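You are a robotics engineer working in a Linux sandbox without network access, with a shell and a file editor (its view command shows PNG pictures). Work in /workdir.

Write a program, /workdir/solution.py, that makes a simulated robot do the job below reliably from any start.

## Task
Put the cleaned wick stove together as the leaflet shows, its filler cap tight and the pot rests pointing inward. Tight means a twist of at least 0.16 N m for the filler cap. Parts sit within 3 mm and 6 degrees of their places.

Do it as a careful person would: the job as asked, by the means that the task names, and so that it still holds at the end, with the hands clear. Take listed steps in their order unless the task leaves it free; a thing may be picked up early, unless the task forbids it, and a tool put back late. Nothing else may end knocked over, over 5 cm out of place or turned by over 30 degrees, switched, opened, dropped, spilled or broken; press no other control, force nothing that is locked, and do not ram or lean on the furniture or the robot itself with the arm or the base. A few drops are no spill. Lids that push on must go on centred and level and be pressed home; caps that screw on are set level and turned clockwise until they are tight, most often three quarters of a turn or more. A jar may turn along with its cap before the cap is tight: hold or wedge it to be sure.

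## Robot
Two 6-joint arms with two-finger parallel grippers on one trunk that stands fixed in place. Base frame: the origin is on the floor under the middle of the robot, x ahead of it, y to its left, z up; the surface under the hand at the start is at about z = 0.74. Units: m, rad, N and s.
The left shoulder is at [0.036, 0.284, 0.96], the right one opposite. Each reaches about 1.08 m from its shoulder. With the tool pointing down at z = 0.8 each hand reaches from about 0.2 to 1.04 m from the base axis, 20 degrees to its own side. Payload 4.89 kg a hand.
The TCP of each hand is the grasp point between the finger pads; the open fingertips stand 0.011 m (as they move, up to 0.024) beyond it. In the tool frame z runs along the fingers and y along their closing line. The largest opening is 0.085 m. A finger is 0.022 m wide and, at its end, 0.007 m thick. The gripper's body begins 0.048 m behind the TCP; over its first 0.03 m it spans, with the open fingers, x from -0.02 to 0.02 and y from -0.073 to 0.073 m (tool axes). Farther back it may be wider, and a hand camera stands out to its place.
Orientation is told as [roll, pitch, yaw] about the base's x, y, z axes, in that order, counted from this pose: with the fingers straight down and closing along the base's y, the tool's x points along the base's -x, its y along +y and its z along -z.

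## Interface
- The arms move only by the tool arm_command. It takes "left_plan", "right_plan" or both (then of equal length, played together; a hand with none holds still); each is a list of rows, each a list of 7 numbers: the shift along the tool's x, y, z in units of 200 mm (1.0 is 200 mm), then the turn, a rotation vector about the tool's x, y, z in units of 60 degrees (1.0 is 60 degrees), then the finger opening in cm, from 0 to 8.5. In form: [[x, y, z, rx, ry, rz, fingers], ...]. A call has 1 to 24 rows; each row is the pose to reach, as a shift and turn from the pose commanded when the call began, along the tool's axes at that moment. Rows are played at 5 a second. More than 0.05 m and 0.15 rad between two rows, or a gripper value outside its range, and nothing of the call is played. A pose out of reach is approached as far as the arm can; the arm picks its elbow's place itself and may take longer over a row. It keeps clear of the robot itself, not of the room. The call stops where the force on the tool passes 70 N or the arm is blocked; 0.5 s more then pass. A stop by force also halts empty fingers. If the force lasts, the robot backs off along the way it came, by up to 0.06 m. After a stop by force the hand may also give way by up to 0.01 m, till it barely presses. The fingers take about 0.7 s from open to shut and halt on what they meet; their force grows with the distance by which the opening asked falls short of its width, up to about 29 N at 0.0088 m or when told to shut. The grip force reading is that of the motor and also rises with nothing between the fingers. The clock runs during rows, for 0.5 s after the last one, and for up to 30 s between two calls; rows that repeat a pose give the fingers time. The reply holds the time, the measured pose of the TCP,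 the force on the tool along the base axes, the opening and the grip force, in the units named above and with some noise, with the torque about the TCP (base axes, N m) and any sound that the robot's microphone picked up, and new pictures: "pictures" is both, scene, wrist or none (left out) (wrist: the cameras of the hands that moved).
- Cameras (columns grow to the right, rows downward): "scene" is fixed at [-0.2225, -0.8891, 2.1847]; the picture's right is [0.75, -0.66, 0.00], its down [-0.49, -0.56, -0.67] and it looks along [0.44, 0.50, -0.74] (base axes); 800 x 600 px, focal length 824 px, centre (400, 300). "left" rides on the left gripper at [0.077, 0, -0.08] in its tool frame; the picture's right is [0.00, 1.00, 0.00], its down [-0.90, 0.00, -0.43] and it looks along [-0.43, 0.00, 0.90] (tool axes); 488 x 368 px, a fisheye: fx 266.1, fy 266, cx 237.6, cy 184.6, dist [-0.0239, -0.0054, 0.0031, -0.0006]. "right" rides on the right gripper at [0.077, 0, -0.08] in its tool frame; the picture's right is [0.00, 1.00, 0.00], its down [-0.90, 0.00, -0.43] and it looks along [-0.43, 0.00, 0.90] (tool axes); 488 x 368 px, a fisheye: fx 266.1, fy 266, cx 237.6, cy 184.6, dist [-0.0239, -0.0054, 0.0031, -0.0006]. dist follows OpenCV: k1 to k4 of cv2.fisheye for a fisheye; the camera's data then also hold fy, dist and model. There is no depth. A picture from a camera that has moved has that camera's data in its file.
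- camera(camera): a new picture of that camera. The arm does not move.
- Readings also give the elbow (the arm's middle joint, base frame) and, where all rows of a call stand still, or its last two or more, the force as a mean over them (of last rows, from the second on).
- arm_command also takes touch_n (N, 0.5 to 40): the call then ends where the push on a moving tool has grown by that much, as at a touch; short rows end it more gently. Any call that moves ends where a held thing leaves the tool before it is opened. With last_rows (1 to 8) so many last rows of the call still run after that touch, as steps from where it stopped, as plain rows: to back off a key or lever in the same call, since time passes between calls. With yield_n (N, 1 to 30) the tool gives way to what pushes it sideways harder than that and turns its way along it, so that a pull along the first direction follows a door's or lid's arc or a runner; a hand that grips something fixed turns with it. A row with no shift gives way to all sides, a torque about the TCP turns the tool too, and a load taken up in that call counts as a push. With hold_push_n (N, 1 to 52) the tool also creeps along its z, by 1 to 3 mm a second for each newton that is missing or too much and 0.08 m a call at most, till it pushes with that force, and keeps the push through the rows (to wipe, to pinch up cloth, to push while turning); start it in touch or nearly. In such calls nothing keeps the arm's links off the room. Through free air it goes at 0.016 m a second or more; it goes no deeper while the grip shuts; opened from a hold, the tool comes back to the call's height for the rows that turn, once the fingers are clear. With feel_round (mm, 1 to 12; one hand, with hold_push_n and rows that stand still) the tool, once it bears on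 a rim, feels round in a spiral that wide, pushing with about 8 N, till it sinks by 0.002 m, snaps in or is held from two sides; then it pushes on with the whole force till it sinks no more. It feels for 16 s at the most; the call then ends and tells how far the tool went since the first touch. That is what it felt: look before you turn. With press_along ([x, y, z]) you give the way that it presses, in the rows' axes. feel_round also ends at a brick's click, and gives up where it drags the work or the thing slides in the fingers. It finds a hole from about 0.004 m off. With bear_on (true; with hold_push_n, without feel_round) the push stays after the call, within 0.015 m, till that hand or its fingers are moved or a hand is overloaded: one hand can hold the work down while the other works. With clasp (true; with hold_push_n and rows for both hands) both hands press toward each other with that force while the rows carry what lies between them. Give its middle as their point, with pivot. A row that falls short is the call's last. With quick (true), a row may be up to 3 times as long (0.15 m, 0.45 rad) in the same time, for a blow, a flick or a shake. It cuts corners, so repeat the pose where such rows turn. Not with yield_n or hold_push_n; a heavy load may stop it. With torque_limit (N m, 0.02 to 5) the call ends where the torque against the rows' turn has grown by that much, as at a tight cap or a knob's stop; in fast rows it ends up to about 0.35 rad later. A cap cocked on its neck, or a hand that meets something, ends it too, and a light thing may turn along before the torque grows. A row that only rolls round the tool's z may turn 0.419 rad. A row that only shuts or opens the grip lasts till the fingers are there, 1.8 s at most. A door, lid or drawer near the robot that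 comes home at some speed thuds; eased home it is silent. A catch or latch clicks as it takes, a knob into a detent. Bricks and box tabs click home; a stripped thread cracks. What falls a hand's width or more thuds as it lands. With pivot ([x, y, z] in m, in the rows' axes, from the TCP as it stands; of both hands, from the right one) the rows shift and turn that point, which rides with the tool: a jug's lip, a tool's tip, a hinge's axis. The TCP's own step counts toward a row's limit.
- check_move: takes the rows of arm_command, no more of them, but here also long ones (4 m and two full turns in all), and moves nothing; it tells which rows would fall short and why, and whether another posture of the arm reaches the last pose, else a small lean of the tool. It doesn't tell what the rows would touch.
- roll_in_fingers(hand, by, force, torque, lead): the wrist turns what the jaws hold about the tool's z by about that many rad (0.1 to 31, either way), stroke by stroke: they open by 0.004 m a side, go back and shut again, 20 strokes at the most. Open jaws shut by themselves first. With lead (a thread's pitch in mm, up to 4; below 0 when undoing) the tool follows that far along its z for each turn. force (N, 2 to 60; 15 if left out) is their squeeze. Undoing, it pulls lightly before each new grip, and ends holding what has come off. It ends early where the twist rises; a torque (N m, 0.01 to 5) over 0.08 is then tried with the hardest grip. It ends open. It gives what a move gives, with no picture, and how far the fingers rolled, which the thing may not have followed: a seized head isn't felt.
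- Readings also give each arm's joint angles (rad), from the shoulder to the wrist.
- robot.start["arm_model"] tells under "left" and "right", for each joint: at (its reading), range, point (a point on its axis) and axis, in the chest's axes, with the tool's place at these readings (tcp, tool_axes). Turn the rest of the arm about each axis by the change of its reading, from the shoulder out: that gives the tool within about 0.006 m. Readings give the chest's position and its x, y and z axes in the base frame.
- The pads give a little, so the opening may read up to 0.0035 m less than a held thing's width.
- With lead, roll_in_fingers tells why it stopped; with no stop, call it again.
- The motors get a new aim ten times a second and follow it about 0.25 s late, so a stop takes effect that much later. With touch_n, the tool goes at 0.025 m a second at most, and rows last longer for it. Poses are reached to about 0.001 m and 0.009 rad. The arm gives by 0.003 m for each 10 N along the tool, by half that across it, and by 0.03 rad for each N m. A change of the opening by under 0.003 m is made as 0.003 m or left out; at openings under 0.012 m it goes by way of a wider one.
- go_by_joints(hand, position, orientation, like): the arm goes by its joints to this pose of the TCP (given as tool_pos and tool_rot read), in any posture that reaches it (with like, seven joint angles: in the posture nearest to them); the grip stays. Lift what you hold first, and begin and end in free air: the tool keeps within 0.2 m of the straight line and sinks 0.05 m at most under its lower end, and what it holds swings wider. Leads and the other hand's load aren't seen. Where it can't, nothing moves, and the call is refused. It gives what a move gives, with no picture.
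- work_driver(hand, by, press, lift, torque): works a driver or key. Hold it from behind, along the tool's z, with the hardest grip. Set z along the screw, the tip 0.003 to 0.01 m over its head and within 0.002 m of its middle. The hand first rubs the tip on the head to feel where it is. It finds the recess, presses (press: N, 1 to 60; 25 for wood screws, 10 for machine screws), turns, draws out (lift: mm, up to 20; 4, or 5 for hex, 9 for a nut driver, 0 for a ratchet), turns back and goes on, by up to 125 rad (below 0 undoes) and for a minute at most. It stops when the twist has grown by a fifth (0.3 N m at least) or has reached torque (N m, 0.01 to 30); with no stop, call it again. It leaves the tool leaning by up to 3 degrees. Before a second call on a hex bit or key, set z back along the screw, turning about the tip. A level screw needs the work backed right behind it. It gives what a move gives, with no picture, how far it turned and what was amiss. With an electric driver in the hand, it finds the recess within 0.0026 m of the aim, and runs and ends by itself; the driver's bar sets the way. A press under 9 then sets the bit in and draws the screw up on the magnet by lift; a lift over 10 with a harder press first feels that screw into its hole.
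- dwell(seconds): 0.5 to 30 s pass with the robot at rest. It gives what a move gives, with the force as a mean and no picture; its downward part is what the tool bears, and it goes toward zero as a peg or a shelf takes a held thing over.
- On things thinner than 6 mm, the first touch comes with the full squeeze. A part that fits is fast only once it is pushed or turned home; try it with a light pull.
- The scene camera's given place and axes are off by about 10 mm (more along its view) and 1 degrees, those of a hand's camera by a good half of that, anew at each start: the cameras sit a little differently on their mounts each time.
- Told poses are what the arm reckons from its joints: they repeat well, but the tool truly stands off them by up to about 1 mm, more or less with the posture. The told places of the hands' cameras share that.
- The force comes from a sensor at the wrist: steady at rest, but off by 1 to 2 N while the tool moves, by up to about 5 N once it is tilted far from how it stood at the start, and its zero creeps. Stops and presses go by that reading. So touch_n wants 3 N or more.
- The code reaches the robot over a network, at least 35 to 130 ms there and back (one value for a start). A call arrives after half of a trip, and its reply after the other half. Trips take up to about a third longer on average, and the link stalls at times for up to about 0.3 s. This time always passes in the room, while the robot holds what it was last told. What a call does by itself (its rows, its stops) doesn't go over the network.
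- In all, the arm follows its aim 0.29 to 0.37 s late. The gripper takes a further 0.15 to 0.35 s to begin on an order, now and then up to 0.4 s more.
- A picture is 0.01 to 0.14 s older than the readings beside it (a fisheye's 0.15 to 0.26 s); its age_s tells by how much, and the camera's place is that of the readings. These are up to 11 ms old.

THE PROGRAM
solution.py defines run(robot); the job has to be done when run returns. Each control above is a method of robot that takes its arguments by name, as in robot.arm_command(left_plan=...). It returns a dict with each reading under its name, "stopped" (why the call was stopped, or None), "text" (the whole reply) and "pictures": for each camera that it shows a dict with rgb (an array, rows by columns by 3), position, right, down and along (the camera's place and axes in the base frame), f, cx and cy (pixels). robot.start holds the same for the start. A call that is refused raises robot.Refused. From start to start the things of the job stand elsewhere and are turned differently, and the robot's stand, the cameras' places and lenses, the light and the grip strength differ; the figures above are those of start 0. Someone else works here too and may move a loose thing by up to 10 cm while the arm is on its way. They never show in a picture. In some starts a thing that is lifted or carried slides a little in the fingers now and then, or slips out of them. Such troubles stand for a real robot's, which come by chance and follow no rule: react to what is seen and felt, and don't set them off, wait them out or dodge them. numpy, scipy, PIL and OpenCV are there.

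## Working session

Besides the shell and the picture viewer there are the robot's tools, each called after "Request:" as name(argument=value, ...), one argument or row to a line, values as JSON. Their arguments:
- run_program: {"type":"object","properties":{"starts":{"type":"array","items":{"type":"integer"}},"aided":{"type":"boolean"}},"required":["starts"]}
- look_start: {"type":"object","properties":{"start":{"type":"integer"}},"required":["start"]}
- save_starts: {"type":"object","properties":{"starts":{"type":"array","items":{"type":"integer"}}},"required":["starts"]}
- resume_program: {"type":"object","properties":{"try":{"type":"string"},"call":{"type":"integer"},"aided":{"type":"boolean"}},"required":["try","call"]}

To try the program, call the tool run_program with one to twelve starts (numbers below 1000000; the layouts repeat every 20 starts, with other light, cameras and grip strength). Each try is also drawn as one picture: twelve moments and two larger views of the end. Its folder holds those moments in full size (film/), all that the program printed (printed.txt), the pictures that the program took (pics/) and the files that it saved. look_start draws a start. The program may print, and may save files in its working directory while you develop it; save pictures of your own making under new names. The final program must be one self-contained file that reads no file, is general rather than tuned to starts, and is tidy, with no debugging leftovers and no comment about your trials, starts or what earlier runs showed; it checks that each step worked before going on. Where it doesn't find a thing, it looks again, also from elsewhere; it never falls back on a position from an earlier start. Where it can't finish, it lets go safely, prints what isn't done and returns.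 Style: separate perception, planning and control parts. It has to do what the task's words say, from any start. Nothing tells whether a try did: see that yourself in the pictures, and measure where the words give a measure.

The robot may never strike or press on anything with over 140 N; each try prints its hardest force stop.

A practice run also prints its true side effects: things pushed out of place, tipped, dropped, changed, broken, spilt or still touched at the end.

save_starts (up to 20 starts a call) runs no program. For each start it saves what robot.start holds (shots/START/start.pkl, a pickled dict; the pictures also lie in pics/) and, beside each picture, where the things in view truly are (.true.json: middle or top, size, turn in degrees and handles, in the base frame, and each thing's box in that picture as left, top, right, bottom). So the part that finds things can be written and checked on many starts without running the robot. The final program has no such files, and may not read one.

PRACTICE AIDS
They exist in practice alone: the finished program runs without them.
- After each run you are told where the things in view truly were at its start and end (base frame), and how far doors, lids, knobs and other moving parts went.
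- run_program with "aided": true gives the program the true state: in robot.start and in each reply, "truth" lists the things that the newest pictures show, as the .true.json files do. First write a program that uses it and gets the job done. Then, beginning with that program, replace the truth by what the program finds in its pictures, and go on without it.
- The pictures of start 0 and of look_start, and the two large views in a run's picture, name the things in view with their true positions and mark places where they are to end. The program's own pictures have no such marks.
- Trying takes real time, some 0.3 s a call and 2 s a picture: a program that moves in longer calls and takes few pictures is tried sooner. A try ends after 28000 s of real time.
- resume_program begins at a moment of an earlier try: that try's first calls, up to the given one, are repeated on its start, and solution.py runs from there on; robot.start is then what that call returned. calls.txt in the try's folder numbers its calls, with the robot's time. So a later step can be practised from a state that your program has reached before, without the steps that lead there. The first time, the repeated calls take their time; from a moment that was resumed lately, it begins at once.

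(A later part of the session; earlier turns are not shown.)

```bash
cd /workdir && cat src/e_a_paths.py src/e_b_plan.py src/f_arm.py
```

```text
# ======================================================================================
# Planning: hand poses and paths
# ======================================================================================

DOWN = frame(axes=np.diag([-1.0, 1.0, -1.0]))
SIDES = {"left": 1, "right": -1}
PARKING = {"left": (0.36, 0.45), "right": (0.36, -0.45)}
CAMERA_PLACE = np.array([0.077, 0.0, -0.08])
CAMERA_AXIS = np.array([-0.43, 0.0, 0.90])


def hand_down(position, yaw=0.0):
    return upright(position, yaw) @ DOWN


def lean_and_yaw(tool):
    """Splits a tool's orientation into a turn about the vertical and a lean that follows it."""
    along = -tool[:3, 2]
    lean = unit(np.cross(UP, along)) * np.arccos(np.clip(along[2], -1, 1))
    return lean, yaw_of(frame(axes=turn(-lean)) @ tool @ DOWN)


class Posture:
    """How an arm stands, elbow up, when its tool is at a pose; the sizes are those of the arm's model."""

    TOOL_LENGTH, WRIST_LENGTH, WRIST_ASIDE, REACH, ROLL_RANGE = 0.242, 0.1, 0.134, 0.817, 3.05

    def __init__(self, side, tool):
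        self.foot = np.array([0.06, 0.42 * SIDES[side], 0.96])
        wrist = tool[:3, 3] - self.TOOL_LENGTH * tool[:3, 2]
        x, y, _ = wrist - self.foot
        self.bearing = np.arctan2(y, x) + SIDES[side] * np.arcsin(min(self.WRIST_ASIDE / np.hypot(x, y), 1))
        across = heading(self.bearing + np.pi / 2)
        link = np.cross(tool[:3, 2], across)
        self.bend = np.linalg.norm(link)
        self.roll = np.arctan2(-link @ tool[:3, 1], -link @ tool[:3, 0])
        self.forearm_end = wrist - self.WRIST_LENGTH * unit(link) + SIDES[side] * self.WRIST_ASIDE * across
        self.stretch = np.linalg.norm(self.forearm_end - self.foot)
        self.joints = np.array([wrist, wrist - self.WRIST_LENGTH * unit(link), self.forearm_end])

    @property
    def strain(self):
        """How awkward the posture is; infinite where the arm can't take it."""
        if abs(self.roll) > self.ROLL_RANGE - 0.12 or not 0.2 < self.stretch < self.REACH - 0.012 or self.bend < 0.4:
            return np.inf
        return 0.1 * self.roll ** 2 + 8 * max(self.stretch - 0.68, 0)


def strain(side, *tools):
    return sum(Posture(side, tool).strain for tool in tools) / len(tools)


def within_reach(side, tool):
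    """The pose, drawn toward the arm as far as it takes to reach it."""
    posture = Posture(side, tool)
    while posture.stretch > Posture.REACH - 0.025:
        tool = shifted(tool, -0.01 * heading(posture.bearing))
        posture = Posture(side, tool)
    return tool


def straight_path(side, start, goal, pace, turn_pace):
    """Poses on the line from start to goal; the wrist turns the way that stays within its range."""
    (lean, yaw), (last_lean, last_yaw) = lean_and_yaw(start), lean_and_yaw(goal)
    first, last = Posture(side, start), Posture(side, goal)
    about = last.roll + last.bearing - first.roll - first.bearing
    swing = about + wrapped(last_yaw - yaw - about)
    shift, bend = goal[:3, 3] - start[:3, 3], last_lean - lean
    count = int(max(np.linalg.norm(shift) / pace, (abs(swing) + np.linalg.norm(bend)) / turn_pace)) + 1
    return [frame(start[:3, 3] + k * shift, turn(lean + k * bend) @ turn(UP * (yaw + k * swing))) @ DOWN
            for k in np.arange(1, count + 1) / count]


def view_of(point, distance, yaw=0.0, pitch=0.0):
    """The tool pose whose camera looks at the point from that distance."""
    axes = turn(UP * yaw) @ turn([0, pitch, 0]) @ DOWN[:3, :3]
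    return frame(point - axes @ (CAMERA_PLACE + distance * CAMERA_AXIS), axes)


# ======================================================================================
# Planning: the steps, their grips and their seats
# ======================================================================================

class Grip:
    """A tool pose in a part's frame. The jaws, in mm, come at the part so wide, hold it and let go of it."""

    def __init__(self, pose, jaws, flaw=0.0):
        self.pose, self.flaw = pose, flaw
        self.opening, self.width, self.release = np.array(jaws) * MM


def from_above(place, yaw, tips, jaws, flaw=0.0):
    """The grip that has the fingertips at that height once they hold the part; sizes in mm."""
    position = np.array([place[0], place[1], tips]) * MM + UP * finger_reach(jaws[1] * MM)
    return Grip(hand_down(position, yaw), jaws, flaw)


def around_axis(tips, jaws):
    return [from_above((0, 0), yaw, tips, jaws) for yaw in np.arange(0, 360, 15) * DEG]


def along_radius(radius, tips, jaws, angles=range(0, 360, 15)):
    return [from_above(radius * heading(angle * DEG), (angle + side) * DEG, tips, jaws)
            for angle in angles for side in (-90, 90)]


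def wall_pinches(radius, height):
    return [((0, y, z), (0, 1, 0), (22, 4.6, 16)) for y in (-radius, radius) for z in (9, height - 9)]


def on_axis(height, yaws=(0,)):
    return [((0, 0, height), yaw) for yaw in yaws]


class Step:
    """One step of the leaflet; sizes in mm and degrees.

    The part goes, in one of the grips, to one of the seats on its base and meets its guide `entry`
    above it. A pinch is a place, a closing line and the jaws by which it can be taken at any slant.
    """

    def __init__(self, shape, base, seats, entry, grips, pinches=()):
        self.shape, self.base, self.entry, self.grips, self.pinches = shape, base, entry * MM, grips, pinches
        self.seats = [upright(np.array(place) * MM, yaw * DEG) for place, yaw in seats]

    def gap(self, seat, pose):
        return (inverse(seat) @ pose)[2, 3]

    def sits(self, seat, pose):
        """Whether a part is all the way down on a seat, and not with one side on its guide."""
        local = inverse(seat) @ pose
        yaw = abs(wrapped(yaw_of(local), self.shape.period)) if self.shape.period else 0.0
        high_side = local[2, 3] + self.shape.radius * np.sin(tilt_of(local))
        return (np.hypot(*local[:2, 3]) < 4 * MM and max(tilt_of(local), yaw) < 5 * DEG
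                and -5 * MM < local[2, 3] < 2.8 * MM and high_side < 0.65 * self.entry)


PEG_ANGLES = (60, 180, 300)
THIN_WALL = (22, 3.9, 8)
CAP_TRAVEL = 5.2 * MM
LEAFLET = [
    Step(CAP, TANK, [((*NECK, 72), 0)], 7, around_axis(2, (50, 34, 42)), [((0, 0, 12), (0, 1, 0), (52, 34, 46))]),
    Step(SMALL, TANK, on_axis(109.7), 9.5, around_axis(48, (75, 57, 68)),
         [((0, 0, z), (0, 1, 0), (78, 57, 72)) for z in (25, 40, 55)]),
    Step(LARGE, TANK, on_axis(109.7), 7.5, along_radius(45.3, 57, THIN_WALL), wall_pinches(45.3, 80)),
    Step(SPREADER, TANK, on_axis(183.8), 7, around_axis(12, (36, 16, 28)), [((0, 0, 8), (0, 1, 0), (76, 58, 72))]),
    Step(SHIELD, TANK, on_axis(109.7), 7.5, along_radius(64.2, 55, THIN_WALL), wall_pinches(64.2, 78)),
    Step(PLATE, TANK, on_axis(192, (0, 120, 240)), 13, along_radius(79.7, 3.3, (52, 38, 48), PEG_ANGLES)),
] + 3 * [
    Step(REST, PLATE, [(73.5 * heading(angle * DEG) + 2 * UP, angle) for angle in PEG_ANGLES], 14,
         [from_above((0, 0), yaw, tips, (30, 14, 26), flaw) for yaw in (0, np.pi) for tips, flaw in ((5, 0), (13, 1))],
         [((-11.9, 0, 22), (1, 0, 0), (76, 60.6, 72)), ((0, 0, 13), (0, 1, 0), (30, 14, 26))]
         + [((x, 0, 13), (0, 0, 1), (40, 26, 36)) for x in (-8, 0, 8)]),
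]


def slanted_grips(part, pinches):
    """Grips with a level closing line that come in at all slants and keep the fingertips off the ground."""
    ground = part.outline[:, 2].min()
    for place, closing, jaws in pinches:
        level = part.pose[:3, :3] @ closing
        if abs(level[2]) > 0.35:
            continue
        for sign, slant in itertools.product((1, -1), np.arange(-60, 61, 15) * DEG):
            along = turn(level * slant) @ unit(level * level[2] - UP)
            axes = np.column_stack([np.cross(sign * level, along), sign * level, along])
            tips = apply(part.pose, np.array(place) * MM) + 8 * MM * along
            tips[2] = max(tips[2], ground + (1.5 + 11 * abs(axes[2, 0])) * MM)
            yield Grip(inverse(part.pose) @ frame(tips - finger_reach(jaws[1] * MM) * along, axes), jaws)


# ======================================================================================
# Planning: who carries what, and where to
# ======================================================================================

@functools.lru_cache(maxsize=None)
def hand_points(opening):
    """Points all over the fingers, the gripper, its camera and the wrist, in the tool frame."""
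    points = []
    for body in hand_bodies(opening) + [Box((19, -24, -115), (104, 24, -64)), Box((-36, -36, -200), (36, 36, -85))]:
        ticks = [np.linspace(low, high, int((high - low) / 0.008) + 2) for low, high in zip(body.low, body.high)]
        grid = np.array(list(itertools.product(*ticks)))
        points.append(grid[body.distance(grid) > -0.1 * MM])
    return np.vstack(points)


def clearance(points, obstacles):
    """The least distance between the points and the things near them."""
    least = 1.0
    for thing in obstacles:
        near = points[np.linalg.norm(points[:, :2] - thing.position[:2], axis=1) < thing.shape.radius + 0.09]
        if len(near):
            least = min(least, thing.distance(near).min())
    return least


def backed(tool, distance):
    return tool @ frame((0, 0, -distance))


class Transfer:
    """Which hand takes which part by which grip, and where it leaves it: on a seat of its base,
    or else on a free spot of the table, which is given as the tool's pose."""

    def __init__(self, side, part, grip, cost, seat=None, spot=None):
        self.side, self.part, self.grip, self.cost, self.seat, self.spot = side, part, grip, cost, seat, spot


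class Planner:
    """Chooses among the ways to do a step; misses are the tool poses at which a part couldn't be taken."""

    CRUISE, APPROACH = 0.24, 0.05
    AWKWARD = 6.0

    def __init__(self, world):
        self.world, self.misses = world, []

    def aloft(self, tool, load=None):
        """The pose right above the given one at which the hand and its load, in the tool frame, clear everything."""
        points = hand_points(0.05) if load is None else np.vstack([hand_points(0.05), load])
        return shifted(tool, UP * max(self.world.table + self.CRUISE - apply(tool, points)[:, 2].min(), 0))

    def strain(self, side, tool, part, hold):
        """How awkward it is to hold a part at that pose and to carry it aloft there."""
        above = backed(tool, self.APPROACH)
        return strain(side, tool, above, self.aloft(above, apply(inverse(hold), part.shape.points)))

    def room(self, tool, grip, part):
        """How near the hand comes to anything but the part, on its way in and out and while it shuts."""
        world, hand = self.world, hand_points(grip.opening)
        ways = [backed(tool, self.APPROACH)] + ([tool] if tilt_of(tool @ DOWN) > 10 * DEG else [])
        points = [apply(way, hand) + UP * lift for way in ways for lift in (0, 0.035, 0.07)]
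        points = np.vstack(points + [apply(tool, hand), apply(tool, hand_points(grip.width))])
        body = apply(tool, hand[hand[:, 2] < -0.03])
        return min(clearance(points, world.without(part)), world.leeway(body).min(),
                   body[:, 2].min() - world.table - 4 * MM)

    def arm_is_free(self, side, tool):
        """Whether the wrist and the forearm keep off the things, the room and the other, parked hand."""
        world = self.world
        joints = np.vstack([Posture(side, pose).joints for pose in (tool, backed(tool, self.APPROACH))])
        other = next(place for name, place in PARKING.items() if name != side)
        return (joints[:, 2].min() > world.table + 0.1 and clearance(joints, world.things) > 0.07
                and world.leeway(joints).min() > 0.05 and np.linalg.norm(joints[:, :2] - other, axis=1).min() > 0.2)

    def taking(self, part, grip):
        """The cost, for each hand, of taking a part by a grip."""
        tool = part.pose @ grip.pose
        costs = {side: self.strain(side, tool, part, grip.pose) for side in SIDES}
        costs = {side: cost for side, cost in costs.items() if np.isfinite(cost) and self.arm_is_free(side, tool)}
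        room = self.room(tool, grip, part) if costs else -1
        missed = sum(np.linalg.norm(offset(miss, tool) * [40, 40, 40, 2, 2, 2]) < 1 for miss in self.misses)
        drawback = grip.flaw + (4 + 8 * tilt_of(tool @ DOWN)) * np.exp(-room / 0.005) + 5 * missed
        return {side: cost + drawback for side, cost in costs.items() if room > -3 * MM}

    def plain_grips(self, step, part):
        return step.grips if tilt_of(part.pose) < 35 * DEG else []

    def direct(self, step):
        """The ways of bringing a part straight to a seat."""
        base = self.world.base_of(step)
        for part in self.world.loose(step.shape):
            for grip in self.plain_grips(step, part):
                seats = self.world.free_seats(step)
                if not step.shape.period:
                    flips = (0,) if step.shape is CAP else (0, np.pi)
                    seats = [seats[0] @ upright((0, 0, 0), flip - lean_and_yaw(grip.pose)[1]) for flip in flips]
                for (side, cost), seat in itertools.product(self.taking(part, grip).items(), seats):
                    effort = self.strain(side, base.pose @ seat @ grip.pose, part, grip.pose)
                    if np.isfinite(effort):
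                        yield Transfer(side, part, grip, cost + effort, seat=seat)

    def regrips(self, part):
        """The ways of taking a part to stand it up, or else to lay it on its side where that can be done."""
        step = next(step for step in LEAFLET if step.shape is part.shape)
        slanted = [grip for grip in slanted_grips(part, step.pinches)
                   if part.distance(apply(part.pose @ grip.pose, hand_points(grip.opening))).min() > MM]
        for grip in slanted + self.plain_grips(step, part):
            slant = self.stand_up(part, grip.pose)
            tilt = tilt_of(slant @ inverse(grip.pose))
            effort = 2 * tilt_of(part.pose @ grip.pose @ DOWN) ** 2 + 2 * tilt_of(slant @ DOWN) ** 2
            effort += 4 * tilt / part.shape.tipping if tilt < 0.9 * part.shape.tipping else 9 + 6 * abs(tilt - np.pi / 2)
            for side, cost in self.taking(part, grip).items():
                yield Transfer(side, part, grip, cost + effort)

    def detour(self, step):
        """The best way of bringing a part that lies toppled, hemmed in or too far off to a handy spot."""
        options = [transfer for part in self.world.loose(step.shape) for transfer in self.regrips(part)]
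        for transfer in sorted(options, key=lambda option: option.cost)[:12]:
            transfer.spot = self.spot(transfer.side, transfer.part, transfer.grip.pose, transfer.grip)
            if transfer.spot is not None:
                return transfer
        return None

    def outlook(self, part, pose):
        """What it would cost to stand a part up from that pose."""
        if tilt_of(pose) < part.shape.tipping:
            return 0.0
        world, moved = copy.copy(self.world), Thing(part.shape, pose)
        world.things = world.without(part) + [moved]
        return min((transfer.cost for transfer in Planner(world).regrips(moved)), default=np.inf)

    def stand_up(self, part, hold):
        """The tool's orientation, with a level closing line, that sets a part most nearly on its foot."""
        load, hand = apply(inverse(hold), part.shape.points), hand_points(0.05)
        wanted = np.arctan2(hold[2, 0], -hold[2, 2]) if abs(hold[2, 1]) < 0.7 else 0.0
        for pitch in np.linspace(np.clip(wanted, -60 * DEG, 60 * DEG), 0, 25):
            tool = frame(axes=turn([0, pitch, 0])) @ DOWN
            if apply(tool, hand[hand[:, 2] < -0.03])[:, 2].min() > apply(tool, load)[:, 2].min() + 0.017:
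                break
        return tool

    def spot(self, side, part, hold, grip):
        """The tool's pose at which it sets a part down on a free spot in front of the tank, or None."""
        world, radius = self.world, part.shape.radius
        slant, load = self.stand_up(part, hold), apply(inverse(hold), part.shape.points)
        others, handy = world.without(part), world.tank.position[:2] - [0.2, 0]
        places = itertools.product(np.arange(0.33 + radius, 0.75, 0.025), np.arange(-0.45, 0.46, 0.025) + handy[1])
        for place in sorted(places, key=lambda place: np.linalg.norm(place - handy)):
            if clearance(np.array([[*place, world.table + 0.01]]), others) < min(radius + 0.02, 0.085):
                continue
            tools = []
            for yaw in np.array([0, -1, 1, -2, 2, -3, 3, -4, 4, -5, 5, 6]) * 30 * DEG:
                tool = upright((0, 0, 0), yaw) @ slant
                points = apply(tool, load)
                tool = shifted(tool, np.r_[place - points[:, :2].mean(0), world.table - points[:, 2].min()])
                if (np.isfinite(self.strain(side, tool, part, hold)) and self.arm_is_free(side, tool)
                        and clearance(apply(tool, load), others) > 0.008 and self.room(tool, grip, part) > 0.012):
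                    tools.append(tool)
            if tools:
                return min(tools, key=lambda tool: self.outlook(part, tool @ inverse(hold)))
        return None

    def plan(self, step):
        """The next transfer toward getting the step done, or None."""
        best = min(self.direct(step), key=lambda transfer: transfer.cost, default=None)
        if best and best.cost < self.AWKWARD:
            return best
        detour = self.detour(step)
        return detour if detour and (not best or detour.cost < best.cost - 2) else best


# ======================================================================================
# Control: one arm
# ======================================================================================

class Setback(Exception):
    """Something didn't go as planned; the step has to be taken up again."""


class Arm:
    """One arm with its gripper and its camera."""

    MAX_ROWS = 24

    def __init__(self, robot, side):
        self.robot, self.side = robot, side
        self.mount, self.grip, self.slipped = Mount(), None, False
        self._read(robot.start)
        self.asked = min(self.opening, 0.085)

    def _read(self, reply):
        axes = Rotation.from_euler("xyz", reply[self.side + "_tool_rot"]).as_matrix()
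        self.pose = frame(reply[self.side + "_tool_pos"], axes) @ DOWN
        self.opening = reply[self.side + "_grip_width"]
        self.force = np.array(reply.get(self.side + "_mean force", reply[self.side + "_wrist_force"]))
        self.torque = np.array(reply[self.side + "_ft_torque"])
        return reply["stopped"]

    @property
    def position(self):
        return self.pose[:3, 3]

    @property
    def yaw(self):
        return lean_and_yaw(self.pose)[1]

    def _row(self, pose):
        step = offset(np.eye(4), inverse(self.pose) @ pose)
        return [float(v) for v in (*step[:3] / 0.2, *step[3:] / (60 * DEG), self.asked * 100)]

    def _play(self, poses, **options):
        plan = {self.side + "_plan": [self._row(pose) for pose in poses]}
        try:
            stopped = self._read(self.robot.arm_command(**plan, **options))
        except self.robot.Refused as refusal:
            raise Setback(f"the {self.side} arm refused a move: {refusal}")
        if stopped and "left the tool" in stopped:
            self.slipped = True
            raise Setback("the part slipped out of the fingers")
        return stopped

    def move(self, *goals, pace=0.04, turn_pace=0.13, hold=0, **options):
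        """Goes through the goals on straight lines, pace metres a row; gives the reason of a stop, or None."""
        poses, start = [], self.pose
        for goal in goals:
            poses += straight_path(self.side, start, goal, pace, turn_pace)
            start = goal
        poses += [start] * hold
        for first in range(0, len(poses), self.MAX_ROWS):
            stopped = self._play(poses[first:first + self.MAX_ROWS], **options)
            if stopped:
                return stopped
        return None

    def go(self, *goals, **options):
        """A move through free air, which has to arrive."""
        stopped = self.move(*goals, hold=2, **options)
        error = offset(self.pose, goals[-1])
        if stopped or np.linalg.norm(error[:3]) > 0.01 or np.linalg.norm(error[3:]) > 0.06:
            raise Setback(f"the {self.side} hand didn't get where it should: {stopped or 'out of reach'}")

    def settle(self, goal):
        """Takes out what small error a move has left."""
        for _ in range(3):
            if np.linalg.norm(offset(self.pose, goal) * [1, 1, 0.5, 0.05, 0.05, 0.1]) < 0.4 * MM:
                break
            self.go(goal)

    def feel(self, goal, force, pace=0.005):
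        """Goes slowly toward the goal till it touches something; gives how much of the way is left."""
        stopped = self.move(goal, pace=pace, hold=1, touch_n=force)
        return np.linalg.norm(self.position - goal[:3, 3]) if stopped else 0.0

    def set_fingers(self, opening):
        self.asked = opening
        self._play([self.pose] * 3)

    def holds(self):
        return abs(self.opening - self.grip.width) < min(3 * MM, 0.55 * self.grip.width)

    def picture(self):
        data = self.robot.camera(camera=self.side)["pictures"][self.side]
        return Picture(data, self.mount, self.pose, self.opening)
```

```bash
cd /workdir && cat src/g_job.py; cat tmp/hooks.py; cat tmp/x_drop.py
```

```text
# ======================================================================================
# Control: the job
# ======================================================================================

class Assembler:
    """Works through the leaflet; looks before each move that matters and checks each result."""

    ATTEMPTS = 8
    TIGHT = 0.28

    def __init__(self, robot):
        self.arms = {side: Arm(robot, side) for side in SIDES}
        self.world = World()
        self.planner = Planner(self.world)
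        self.active = self.arms["right"]

    # ---- moving about ----

    def load(self, arm):
        return next((thing for thing in self.world.things if thing.carrier is arm), None)

    def aloft(self, arm, tool):
        part = self.load(arm)
        return self.planner.aloft(tool, part and apply(part.local, part.shape.points))

    def travel(self, arm, goal):
        """Goes up, over everything, and ends aloft at or above the goal."""
        if self.active not in (None, arm):
            self.park(self.active)
        self.active = arm
        start, goal = (within_reach(arm.side, self.aloft(arm, tool)) for tool in (arm.pose, goal))
        arm.go(start, *(self.aloft(arm, tool) for tool in straight_path(arm.side, start, goal, 0.036, 0.12)))

    def park(self, arm):
        self.active = arm
        self.travel(arm, hand_down([*PARKING[arm.side], self.world.table + 0.38]))
        self.active = None

    # ---- looking ----

    def look_from(self, arm, tool):
        self.travel(arm, tool)
        return arm.picture()

    def overview(self, side, x, y, yaw=0.0):
        """A picture of the table around a place."""
        self.arms[side].asked = 0.085
        leftmost = self.world.middle[1] + 0.36 if self.world.tank else 0.25
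        place = [np.clip(x, 0.35, 0.72), np.clip(y, -0.5, leftmost), self.world.table + 0.31]
        return self.look_from(self.arms[side], hand_down(place, yaw))

    def find_tank(self, arm):
        for x, y in ((0.6, 0.05), (0.5, -0.1), (0.6, 0.2), (0.7, -0.1), (0.45, 0.15)):
            tank, rating = self.world.sight_tank(self.overview(arm.side, x, y))
            if rating >= World.PLAUSIBLE:
                return tank
        raise Setback("the tank isn't to be seen")

    def calibrate_camera(self, arm):
        """Looks at the bare tank from all round to learn how the camera sits."""
        tank = self.world.tank or self.find_tank(arm)
        arm.mount.pose, pictures, sightings = np.eye(4), [], []
        for yaw, pitch in ((0, 0), (0, 25), (60, 0), (-40, -20), (-70, 0), (-130, 0)):
            view = view_of(tank.position + UP * 0.125, 0.26, yaw * SIDES[arm.side] * DEG, pitch * DEG)
            pictures.append(self.look_from(arm, view))
            sightings.append(self.world.sight_tank(pictures[-1], tank.position - 0.15, tank.position + 0.15))
            if sightings[-1][1] >= World.PLAUSIBLE + 0.05:
                tank = sightings[-1][0]
        if max(rating for _, rating in sightings) < World.PLAUSIBLE:
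            self.world.set_tank(self.find_tank(arm))
            raise Setback("the tank was lost from sight")
        self.world.set_tank(calibrate(arm.mount, pictures, sightings))
        if min(self.world.rating(self.world.tank, [picture]) for picture in pictures) < World.PLAUSIBLE + 0.05:
            raise Setback("the views of the tank don't agree")

    def take_stock(self, pictures, low, high, step):
        self.world.follow_tank(pictures)
        self.world.forget_moved(pictures, World.PLAUSIBLE)
        self.world.find_missing(pictures, low, high, step)

    def survey(self, side, step=None):
        """Looks over one side of the tank and notes the things there."""
        sign, middle = SIDES[side], self.world.tank.position[1]
        pictures = [self.overview(side, x, middle + sign * y)
                    for x, y in ((0.68, 0.16), (0.68, 0.34), (0.5, 0.34), (0.5, 0.16))]
        edges = np.sort([middle - sign * 0.12, sign])
        self.take_stock(pictures, (0, edges[0]), (1, edges[1]), step)

    def look_around(self, place, step, yaw=0.0):
        """Takes stock anew around a place where something has changed."""
        side = "left" if place[1] > self.world.tank.position[1] else "right"
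        pictures = [self.overview(side, place[0] + x, place[1] + y, yaw)
                    for x, y in ((0.08, 0), (-0.03, 0.09), (-0.03, -0.09))]
        self.take_stock(pictures, place[:2] - 0.28, place[:2] + 0.28, step)

    def measure_stack(self, arm, tool):
        """Measures the tank, and each part on it, from where the plate is going to hide them."""
        arm.asked = 0.085
        pictures = [self.look_from(arm, tool)]
        if not self.world.follow_tank(pictures):
            raise Setback("the tank isn't where it was")
        pictures.append(self.look_from(arm, shifted(arm.pose, UP * 0.04)))
        self.world.refine({thing: freedom(MM, MM, 0, DEG * bool(thing.shape.period))
                           for thing in riders(self.world.tank, self.world.things)}, pictures, (3, 2, 1.5, 1.5))

    def check_hold(self, arm, pictures):
        """Measures how the part lies in the fingers, where it may have slid."""
        part = self.load(arm)
        if not arm.holds() or not self.world.follow_held(part, pictures):
            raise Setback(f"the {part.shape.name} isn't held as it should be")

    def look_at_work(self, arm, base):
        """Measures the held part and its base in one picture."""
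        world, pictures = self.world, [arm.picture()]
        self.check_hold(arm, pictures)
        if self.load(arm).shape is PLATE:
            found = world.rating(base, pictures) >= World.PLAUSIBLE + 0.05 or world.follow_tank(pictures)
        else:
            found = world.follow_tank(pictures)
            world.refine({base: freedom(MM, MM, 0.2 * DEG * (base.shape is PLATE), 0.5 * DEG)}, pictures, (2, 1.5, 1.5))
        if not found:
            raise Setback("the tank isn't where it was")

    # ---- handling ----

    def grasp(self, arm, part, grip):
        """Comes down on a part, looking from afar and from near, and shuts the fingers on it."""
        world, name = self.world, part.shape.name

        def come_to(distance):
            if arm.feel(backed(part.pose @ grip.pose, distance), 5) > 2.5 * MM:
                self.planner.misses.append(part.pose @ grip.pose)
                raise Setback(f"something is in the way to the {name}")

        arm.grip, arm.asked, arm.slipped = grip, grip.opening, False
        pictures = [self.look_from(arm, backed(part.pose @ grip.pose, Planner.APPROACH))]
        if not world.follow_tank_if_seen(pictures) or world.forget_moved(pictures):
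            raise Setback("something has been moved")
        come_to(Planner.APPROACH)
        if world.confirm(part, [arm.picture()], slightly(part)) < World.GONE:
            raise Setback(f"the {name} isn't where it was")
        arm.go(backed(part.pose @ grip.pose, Planner.APPROACH))
        come_to(0)
        arm.set_fingers(0)
        if not arm.holds():
            self.planner.misses.append(part.pose @ grip.pose)
            raise Setback(f"the fingers didn't get the {name}")

    def pick(self, arm, part, grip):
        """Takes a part and lifts it clear of the ground; one that hangs badly is set back."""
        self.grasp(arm, part, grip)
        place = part.pose
        part.ride(arm)
        if arm.feel(shifted(arm.pose, UP * 0.02), 9) > 5 * MM:
            part.ride(None)
            raise Setback(f"the {part.shape.name} doesn't come free")
        self.check_hold(arm, [arm.picture()])
        if np.linalg.norm((part.pose @ grip.pose)[:3, 3] - arm.position) > 6 * MM:
            arm.feel(shifted(arm.pose, -UP * 0.022), 4, pace=0.003)
            self.let_go(arm)
            part.pose = place
            raise Setback(f"the {part.shape.name} slid in the fingers")

    def let_go(self, arm):
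        if self.load(arm):
            self.load(arm).ride(None)
        arm.set_fingers(max(arm.grip.release, arm.asked))
        arm.grip = None
        arm.move(backed(arm.pose, 0.05), pace=0.008, hold=2)

    def put_down(self, arm, spot):
        self.travel(arm, spot)
        arm.feel(shifted(spot, -UP * 0.01), 4)
        self.let_go(arm)

    def set_on(self, arm, step, base, seat):
        """Brings the held part over a seat and lowers it by feel till it's down; tries around where it isn't."""
        part = self.load(arm)

        def tool_at(height, aside=0):
            return shifted(base.pose @ seat, UP * height + aside) @ inverse(part.local)

        def lined_up():
            error = tool_at(step.entry)[:3, 3] - arm.position
            return np.hypot(*error[:2]) < 7 * MM and error[2] > -0.025

        def line_up():
            for _ in range(3):
                if lined_up():
                    return
                self.travel(arm, tool_at(0))
                self.look_at_work(arm, base)
                self.travel(arm, tool_at(0))
                arm.feel(tool_at(step.entry + 0.012), 5)
                self.look_at_work(arm, base)
            if not lined_up():
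                raise Setback(f"the {part.shape.name} doesn't get near its seat")

        for aside in [0, 0, *(1.3 * MM * heading(np.array([0, 3, 1, 4, 2, 5]) * 60 * DEG))]:
            line_up()
            arm.go(tool_at(step.entry + 3 * MM, aside))
            arm.settle(tool_at(step.entry + 3 * MM, aside))
            arm.feel(tool_at(-5 * MM, aside), 4, pace=0.002)
            self.look_at_work(arm, base)
            gap = min(step.gap(base.pose @ seat, pose) for pose in (part.pose, arm.pose @ inverse(arm.grip.pose)))
            note("gap", gap * 1000, step.gap(base.pose @ seat, part.pose) * 1000)
            if gap < 0.45 * step.entry and lined_up():
                return
            arm.go(shifted(arm.pose, UP * max(step.entry + 6 * MM - gap, 6 * MM)))
            self.look_at_work(arm, base)
        raise Setback(f"the {part.shape.name} doesn't go onto its seat")

    def tighten(self, arm, centre):
        """Screws the cap down stroke by stroke, in a swing that keeps the fingers off the burner."""
        swing, front, zero = 35 * DEG, yaw_of(self.world.tank.pose), 0.0
        for _ in range(40):
            end = nudged(arm.pose, np.r_[0, 0, 0, UP * wrapped(front - swing - arm.yaw)])
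            if arm.move(end, turn_pace=0.1, hold=2, torque_limit=0.12, hold_push_n=3):
                twists = []
                while wrapped(arm.yaw - front) > -swing and len(twists) < 16:
                    arm.move(nudged(arm.pose, np.r_[0, 0, 0, UP * -0.04]), turn_pace=0.021, hold=2)
                    twists.append(arm.torque[2] - zero)
                    note("twist", float(twists[-1]), arm.yaw / DEG, float(zero))
                    if len(twists) >= 2 and np.mean(twists[-2:]) >= self.TIGHT:
                        return
                if len(twists) == 16 and np.mean(twists[-8:]) >= 0.2:
                    return
            arm.set_fingers(arm.grip.release)
            arm.go(hand_down(centre, front + swing), turn_pace=0.3)
            zero = 0.7 * zero + 0.3 * arm.torque[2]
            arm.set_fingers(0)
            if not arm.holds():
                raise Setback("the cap has left the neck")
        raise Setback("the cap doesn't get tight")

    def check_seated(self, arm, step, part, base, seat):
        world, pictures = self.world, [arm.picture()]
        part.ride(base)
        world.follow_tank(pictures)
        part.ride(None)
        freedoms = {part: freedom(2 * MM, 3 * MM, 3 * DEG, 2 * DEG * bool(part.shape.period))}
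        if step.shape is not PLATE:
            freedoms[base] = freedom(MM, MM, 0, 0.5 * DEG)
        world.refine(freedoms, pictures)
        note("seated", step.shape.name, pv(inverse(base.pose @ seat) @ part.pose), world.rating(part, pictures))
        if world.rating(part, pictures) < World.GONE or not step.sits(base.pose @ seat, part.pose):
            raise Setback(f"the {step.shape.name} doesn't sit right")
        part.ride(base)

    # ---- the steps ----

    def close_tank(self, step, arm, cap):
        """Tightens the cap that is held on the neck."""
        tank = self.world.tank
        seat = tank.pose @ step.seats[0]
        self.tighten(arm, np.r_[cap.position[:2], (seat @ arm.grip.pose)[2, 3] + CAP_TRAVEL / 2])
        cap.ride(None)
        cap.pose = seat
        self.let_go(arm)
        self.check_seated(arm, step, cap, tank, step.seats[0])

    def already_there(self, step):
        """Takes over a part that is found on its seat; a cap is made sure of by tightening it."""
        world, base = self.world, self.world.base_of(step)
        for part, seat in itertools.product(world.loose(step.shape), world.free_seats(step)):
            if step.shape is CAP and np.linalg.norm(part.position - (base.pose @ seat)[:3, 3]) < CAP_TRAVEL + 3 * MM:
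                part.pose, grip = upright(part.position, yaw_of(base.pose)), step.grips[0]
                arm = self.arms[min(SIDES, key=lambda side: strain(side, part.pose @ grip.pose))]
                self.grasp(arm, part, grip)
                self.close_tank(step, arm, part)
                return True
            if step.sits(base.pose @ seat, part.pose):
                part.ride(base)
                return True
        return False

    def carry_out(self, step, transfer):
        arm, part, seat, base = self.arms[transfer.side], transfer.part, transfer.seat, self.world.base_of(step)
        if step.shape is PLATE:
            self.measure_stack(arm, base.pose @ seat @ transfer.grip.pose)
        self.pick(arm, part, transfer.grip)
        if step.shape is CAP:
            self.set_on(arm, step, base, shifted(seat, UP * CAP_TRAVEL))
            self.close_tank(step, arm, part)
        else:
            self.set_on(arm, step, base, seat)
            self.let_go(arm)
            self.check_seated(arm, step, part, base, seat)

    def do_step(self, step):
        """Adds one part to the stove; where it lies badly, it is stood on a handy spot first."""
        for _ in range(4):
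            for side in SIDES:
                if not self.world.loose(step.shape):
                    self.survey(side, step)
            if not self.world.loose(step.shape):
                raise Setback(f"the {step.shape.name} isn't to be seen")
            if self.already_there(step):
                return
            transfer = self.planner.plan(step)
            if not transfer:
                self.world.forget(self.world.loose(step.shape))
                raise Setback(f"there's no way to take the {step.shape.name}")
            note("plan", step.shape.name, transfer.side, pv(transfer.part.pose @ transfer.grip.pose @ DOWN), transfer.cost, transfer.spot is not None and pv(transfer.spot @ DOWN))
            if transfer.spot is None:
                return self.carry_out(step, transfer)
            self.pick(self.arms[transfer.side], transfer.part, transfer.grip)
            self.put_down(self.arms[transfer.side], transfer.spot)
            self.look_around(transfer.part.position, step)
        raise Setback(f"the {step.shape.name} doesn't stay on its foot")

    # ---- recovering ----

    def free_hand(self):
        """Stands what the working hand still holds on a free spot, and draws the hand clear."""
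        arm = self.active
        if not arm or not arm.grip:
            return
        part = self.load(arm)
        if part and (arm.slipped or arm.opening < 0.4 * arm.grip.width):
            self.world.things.remove(part)
        elif part:
            arm.feel(shifted(arm.pose, UP * 0.02), 9)
            spot = self.planner.spot(arm.side, part, inverse(part.local), arm.grip)
            return self.put_down(arm, arm.pose if spot is None else spot)
        self.let_go(arm)

    def regroup(self, step, attempt):
        place = self.active.position if self.active else self.world.tank.position
        self.free_hand()
        self.look_around(place, step, (0.5, 0, -0.5)[attempt % 3])

    def persist(self, action, recover=None):
        """Tries the action till it works; tells whether it did."""
        for attempt in range(self.ATTEMPTS):
            try:
                if attempt and recover:
                    recover(attempt)
                action()
                return True
            except Setback as setback:
                print(f"Setback: {setback}.")
        return False

    def prepare(self, side):
        self.calibrate_camera(self.arms[side])
        self.survey(side)
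        self.world.stake_out()

    def inspect(self):
        """Looks the stove over from above, so that a part that has left its place counts as not done."""
        x, y, _ = self.world.tank.position
        side = self.active.side if self.active else "left"
        pictures = [self.overview(side, x - 0.02, y + aside) for aside in (-0.05, 0.05)]
        if not self.world.follow_tank(pictures):
            raise Setback("the stove isn't where it was")
        self.world.forget_unseated(pictures)

    def open_steps(self):
        return [step for index, step in enumerate(LEAFLET)
                if LEAFLET[:index + 1].count(step) > len(self.world.seated(step.shape))]

    def work_through(self, steps):
        for step in steps:
            self.planner.misses = []
            if not self.persist(lambda: self.do_step(step), lambda attempt: self.regroup(step, attempt)):
                return False
        return self.persist(self.inspect)

    def assemble(self):
        """Does all the steps; of those found undone at the end, only the rests can still be got at."""
        going = all(self.persist(lambda: self.prepare(side)) for side in SIDES) and self.work_through(LEAFLET)
        for _ in range(2):
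            if going and {step.shape for step in self.open_steps()} == {REST}:
                going = self.work_through(self.open_steps())

    def finish(self):
        self.free_hand()
        if self.active:
            self.park(self.active)


def run(robot):
    assembler = Assembler(robot)
    assembler.assemble()
    assembler.persist(assembler.finish)
    undone = [step.shape.name for step in assembler.open_steps()]
    print("Not done: " + ", ".join(undone) if undone else "The stove is put together.")


# ---- development hooks ----
import time, pickle, sys, traceback, inspect
T0=time.time(); LOG=[]; NOTES=[]; CUR={}
np.set_printoptions(precision=1,suppress=True,linewidth=200)
def pv(p): return np.r_[p[:3,3]*1000,Rotation.from_matrix(p[:3,:3]).as_rotvec()/DEG]
def note(*a):
    NOTES.append(f"{CUR.get('t',0):6.1f} r{time.time()-T0:.0f}/{time.process_time():.0f} c{CUR.get('n',0)} p{len(LOG)-1} "+' '.join('%.2f'%x if isinstance(x,float) else str(x) for x in a))
def snap():
    A=CUR.get('A')
    if A and LOG: LOG[-1]['things']=[(t.shape.name,t.pose.copy(),'arm' if isinstance(t.carrier,Arm) else 'base' if t.carrier else None) for t in A.world.things]
_pic=Arm.picture
def _picture(self):
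    snap(); CUR['n']=CUR.get('n',0)+1
    r=self.robot.camera(camera=self.side); d=r['pictures'][self.side]
    tag='/'.join(f.function for f in inspect.stack()[1:4][::-1])
    LOG.append(dict(data={k:v for k,v in d.items() if k!='rgb'},png=cv2.imencode('.png',d['rgb'])[1],tool=self.pose,opening=self.opening,mount=self.mount.pose.copy(),tag=tag,side=self.side,truth=r.get('truth')))
    return Picture(d,self.mount,self.pose,self.opening)
Arm.picture=_picture
_rd=Arm._read
def _read(self,reply):
    s=_rd(self,reply); 
    if 'pictures' in reply and reply is not self.robot.start: CUR['n']=CUR.get('n',0)+1
    CUR['t']=reply['t']
    heard=[l for l in reply['text'].split('\n') if 'heard' in l or 'short' in l]
    if s or heard: note('   stop',self.side,pv(self.pose@DOWN),'w',self.opening*1000,'F',self.force,'Tz',float(self.torque[2]),(s or '')[:90],heard)
    return s
Arm._read=_read
_ini=Assembler.__init__
def _init(self,robot): _ini(self,robot); CUR['A']=self
Assembler.__init__=_init
_rat=World.rating
def _rating(self,thing,pictures):
    r=_rat(self,thing,pictures); f=inspect.stack()[1].function
    note('      rate',f,thing.shape.name,pv(thing.pose),r); return r
World.rating=_rating
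_fm=World.find_missing
def _find(self,*a,**k):
    n=len(self.things); _fm(self,*a,**k)
    for t in self.things[n:]: note('  found',t.shape.name,pv(t.pose),agreement(t,a[0],self.things))
World.find_missing=_find
_sb=Setback.__init__
def _sbi(self,m): Exception.__init__(self,m); note('SETBACK',m)
Setback.__init__=_sbi
_run=run
def run(robot):
    try: _run(robot)
    finally:
        snap(); pickle.dump(LOG,open('log.pkl','wb')); open('notes.txt','w').write('\n'.join(NOTES))

Assembler.ATTEMPTS=4


# ---- experiment: deliberate releases ----
RNG=None; TODO=[]
_pick=Assembler.pick
def _xpick(self,arm,part,grip):
    global RNG
    if RNG is None:
        RNG=np.random.default_rng(int(self.world.tank.position[0]*1e9)%100000); TODO.extend(DROPS)
    _pick(self,arm,part,grip)
    if part.shape in TODO:
        TODO.remove(part.shape)
        h=RNG.uniform(0.02,0.10); a=RNG.uniform(0,2*np.pi); t=RNG.choice(TILTS)*DEG
        if part.shape is PLATE: t*=0.3
        if part.shape is REST: a=arm.yaw+np.pi*RNG.integers(2); t=38*DEG
        if part.shape in (SMALL,LARGE,SHIELD): h+=0.04
        arm.go(shifted(arm.pose,UP*h)); arm.move(shifted(arm.pose,heading(RNG.uniform(0,6.3))*0.025),touch_n=4); P=arm.pose
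        arm.move(nudged(P,np.r_[0,0,0,heading(a)*t]),hold=2,touch_n=5)
        note('DROP',part.shape.name,'h',h+0.02,'tilt',t/DEG)
        arm.asked=grip.opening
        try: arm.move(hold=4)
        except Setback: pass
        arm.move(shifted(P,UP*0.05),hold=1); arm.set_fingers(0)
        raise Setback('injected drop')
Assembler.pick=_xpick
def _wt(self,steps):
    for step in steps:
        self.planner.misses=[]
        if step.base is PLATE and not self.world.seated(PLATE): break
        ok=self.persist(lambda: self.do_step(step), lambda attempt: self.regroup(step, attempt))
        note('RESULT',step.shape.name,ok)
        if not ok: self.persist(self.free_hand)
    return False
Assembler.work_through=_wt
_ts=Assembler.take_stock
def _xts(self,pictures,low,high,step):
    if step:
        T={}
        for e in LOG[-len(pictures):]:
            tr=e.get('truth') or []
            for t in (tr.get('things',[]) if isinstance(tr,dict) else tr):
                if t.get('name')==step.shape.name: T[str(t['centre'])]=f"{t['centre']} tilt {t.get('tilt')} yaw {t.get('yaw')}"
        note('TRUTH',step.shape.name,'; '.join(T.values()))
    _ts(self,pictures,low,high,step)
Assembler.take_stock=_xts
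Assembler.ATTEMPTS=7
DROPS=[CAP,SMALL,LARGE,SPREADER,SHIELD,PLATE,REST,REST]; TILTS=[10,25,40]
```

```bash
cd /workdir && grep -n "refused" runs/022_start54/notes.txt | head -3; n=$(grep -n "refused" runs/022_start54/notes.txt | head -1 | cut -d: -f1); sed -n "$((n-25)),$((n+8))p" runs/022_start54/notes.txt | cut -c1-330; cat tmp/d.sh; cat tmp/t_fall.py
```

```text
491:1350.8 r1830/129 c596 p169 SETBACK the right arm refused a move: row 1 steps farther than a row can; nothing moved
494:1359.9 r1842/129 c600 p169 SETBACK the right arm refused a move: row 1 steps farther than a row can; nothing moved
497:1368.9 r1857/129 c604 p169 SETBACK the right arm refused a move: row 1 steps farther than a row can; nothing moved
1248.7 r1703/119 c561 p160 plan pot rest left [408.2 136.8 764.9   1.1  -0.3 -31.2] 9.00 [410.7 120.  764.5   0.    0.   30. ]
1266.6 r1717/119 c564 p161       rate confirm tray [612.9 427.5 740.8   0.   -0.    1.4] 0.65
1266.6 r1717/119 c564 p161       rate confirm pot rest [408.  121.9 747.1  30.1 108.3 110.9] 0.49
1276.2 r1725/119 c567 p162       rate confirm pot rest [408.  122.1 747.1  28.9 108.5 110.9] 0.50
1284.9 r1738/119 c572 p163       rate follow_held pot rest [407.5 121.2 767.3  30.1 108.7 111.3] 0.30
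1284.9 r1738/119 c572 p163       rate follow_held pot rest [408.4 120.7 766.1  29.3 108.4 111.1] 0.29
1284.9 r1739/119 c572 p163       rate follow_held pot rest [405.6 120.7 757.   27.7 105.9 108.3] 0.16
1287.6 r1742/119 c573 p163    stop left [ 408.2  131.9 1004.8    1.    -0.9  -15. ] w 0.00 F [ 0.3 -0.4 -1. ] Tz 0.01 stopped in row 9 (left hand): the held thing left the tool; the commanded pose is now the  ['heard: thud']
1287.6 r1742/119 c573 p163 SETBACK the part slipped out of the fingers
1299.9 r1756/119 c581 p166 TRUTH pot rest [0.651, 0.079, 0.948] tilt 0 yaw -58.0; [0.648, 0.186, 0.948] tilt 0 yaw 62.0; [0.481, 0.12, 0.747] tilt 90 yaw 122.0
1299.9 r1757/120 c581 p166       rate follow_tank stove tank [617.6 131.4 741.2   0.   -0.    2. ] 0.69
1299.9 r1757/120 c581 p166       rate confirm tray [613.4 429.9 740.8   0.   -0.    0.9] 0.63
1299.9 r1757/120 c581 p166       rate confirm tray [ 616.7 -169.2  740.    -0.     0.   177.9] 0.75
1299.9 r1758/122 c581 p166 finds filler cap [498.9 294.6 741.3  -0.    0.   -0. ] 0.31
1299.9 r1765/127 c581 p166 finds pot rest [219.7 333.  742.8  -0.   -0.  -87.6] 0.27 [488.7 101.  745.3  -8.    9.2 104.7] 0.23 [484.1 135.2 747.6   9.2  -5.7 100.8] 0.26 [484.2 136.1 749.4 -52.  -93.8  92.6] 0.51 [218.3 393.7 760.  -61.1  79.1  73.3] 0.40 [ 219.4  381.6  766.9 -127.4 -118.5    9.5] 0.40
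1299.9 r1765/127 c581 p166   found pot rest [484.2 136.1 749.4 -52.  -93.8  92.6] 0.54
1299.9 r1766/128 c581 p166 plan pot rest right [469.8 112.8 764.1   3.3 -14.9  32.9] 10.78 [413.8 141.4 769.6 -76.4  20.5 132.3]
1318.2 r1785/129 c584 p167       rate follow_tank stove tank [618.5 130.9 740.4   0.   -0.    1.7] 0.68
1318.2 r1785/129 c584 p167       rate confirm tray [614.2 426.8 740.8   0.   -0.    0.7] 0.56
1318.2 r1785/129 c584 p167       rate confirm tray [ 616.7 -168.9  740.    -0.     0.   177.9] 0.76
1318.2 r1785/129 c584 p167       rate confirm pot rest [485.5 135.9 749.3 -52.2 -93.2  91.9] 0.57
1328.3 r1794/129 c587 p168       rate confirm pot rest [485.9 136.1 747.6 -52.1 -92.8  91.2] 0.58
1337.0 r1813/129 c592 p169       rate follow_held pot rest [487.3 135.9 766.7 -52.9 -91.9  91.5] 0.57
1349.9 r1828/129 c595 p169    stop right [413.9 141.7 933.9 -76.5  20.8 132.1] w 60.50 F [2.3 2.2 1.1] Tz -0.40  ['right hand out of reach, approached as far as the arm can: row 17 (row 17: the arm would meet the other arm; short by 0.007 m and 0.0 rad)']
1350.8 r1830/129 c596 p169    stop right [413.9 141.7 934.  -76.5  20.8 132.1] w 60.50 F [2.4 2.4 0.5] Tz -0.43  ['right hand out of reach, approached as far as the arm can: row 1 (row 1: the arm would meet the other arm; short by 0.047 m and 0.0 rad)']
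1350.8 r1830/129 c596 p169 SETBACK the right arm refused a move: row 1 steps farther than a row can; nothing moved
1359.0 r1839/129 c599 p169    stop right [413.7 140.7 933.3 -75.9  20.3 132.5] w 60.50 F [2.8 1.9 0.8] Tz -0.40  ['right hand out of reach, approached as far as the arm can: row 17 (row 17: the arm would meet the other arm; short by 0.007 m and 0.0 rad)']
1359.9 r1841/129 c600 p169    stop right [413.7 140.7 933.4 -75.9  20.3 132.5] w 60.50 F [2.8 1.7 1.1] Tz -0.38  ['right hand out of reach, approached as far as the arm can: row 1 (row 1: the arm would meet the other arm; short by 0.046 m and 0.0 rad)']
1359.9 r1842/129 c600 p169 SETBACK the right arm refused a move: row 1 steps farther than a row can; nothing moved
1367.9 r1855/129 c603 p169    stop right [413.2 141.4 933.4 -75.9  20.2 132.5] w 60.50 F [2.6 2.5 0.4] Tz -0.45  ['right hand out of reach, approached as far as the arm can: row 16 (row 16: the arm would meet the other arm; short by 0.004 m and 0.0 rad)']
1368.9 r1857/129 c604 p169    stop right [413.3 141.4 933.6 -75.9  20.2 132.5] w 60.50 F [2.7 2.2 0.1] Tz -0.42  ['right hand out of reach, approached as far as the arm can: row 1 (row 1: the arm would meet the other arm; short by 0.049 m and 0.0 rad)']
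1368.9 r1857/129 c604 p169 SETBACK the right arm refused a move: row 1 steps farther than a row can; nothing moved
1376.9 r1867/129 c607 p169    stop right [413.3 141.5 935.5 -76.6  20.3 132.4] w 60.50 F [3.1 2.4 1. ] Tz -0.48  ['right hand out of reach, approached as far as the arm can: row 16 (row 16: the arm would meet the other arm; short by 0.006 m and 0.0 rad)']
1376.9 r1867/129 c607 p169 SETBACK the right arm refused a move: row 1 steps farther than a row can; nothing moved
#!/bin/bash
# drop digest: d.sh run start [from-pattern] [width]
f=$(ls /workdir/runs/$(printf %03d $1)_start$2/notes.txt)
sed -n "/${3:-DROP}/,\$p" $f | grep -E "DROP|TRUTH|finds|plan|SETBACK|RESULT|stop" | grep -v "injected" | sed 's/stopped in row.*as much as.*/touch/; s/  */ /g; s/^ *[0-9.]* r[0-9/]* //' | cut -c1-${4:-200}
from dev import *
import dev,time
dev.note=lambda *a:None
def centre(t): o=t.outline; return (o.min(0)+o.max(0))/2
run=int(sys.argv[1])
for s in map(int,sys.argv[2].split(',')):
    L=Log(run,s); tags=[e['tag'] for e in L.L]; N=open(L.dir+'/notes.txt').read().split('\n'); seen=set()
    for l in N:
        if ' TRUTH ' not in l: continue
        i=int(l.split()[3][1:]); shape=[sh for n,sh in SHAPES.items() if ' TRUTH '+n in l][0]
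        if 'look_around' not in tags[i]: continue
        P=[L[k] for k in (i-2,i-1,i)]; T={}
        for p in P:
            tr=p.e['truth']; tr=tr['things'] if isinstance(tr,dict) else tr
            for t in tr:
                if t['name']==shape.name and t['centre'][2]<0.85: T[str(t['centre'])]=t
        T=sorted(T.values(),key=lambda t:-t['tilt'])
        if not T or (T[0]['tilt']==0 and len(sys.argv)<4) or (str(T[0]['centre']),shape.name) in seen: continue
        seen.add((str(T[0]['centre']),shape.name)); c=np.array(T[0]['centre'])
        W=World(); W.things=[t for t in P[-1].things if not(t.shape is shape and t.position[2]<0.85 and (shape is not REST or min(np.linalg.norm(centre(t)-u['centre']) for u in T[1:]+[dict(centre=np.zeros(3))])>0.015))]
        W.tank=W.things[0]; W.table=W.tank.position[2]; W.stake_out()
        place=np.mean([p.tool[:3,3] for p in P],0); t0=time.time()
        S=Search(P,np.maximum(place[:2]-0.28,W.LOW),np.minimum(place[:2]+0.28,W.HIGH),[],W.leeway); out=[]
        for tilt in [(0,0,0)]+list(shape.falls):
            t,r=S.find(shape,stances(shape,[W.table+2*MM],tilt),W.things)
            if t: d=np.linalg.norm(centre(t)-c); out.append(f"{r:.2f}{'*' if d<0.012 else ' '}({tilt_of(t.pose)/DEG:.0f},{d*1000:.0f})")
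        print(s,i,shape.name[:10],T[0]['tilt'],' '.join(out),f'{time.time()-t0:.0f}s',flush=True)
```

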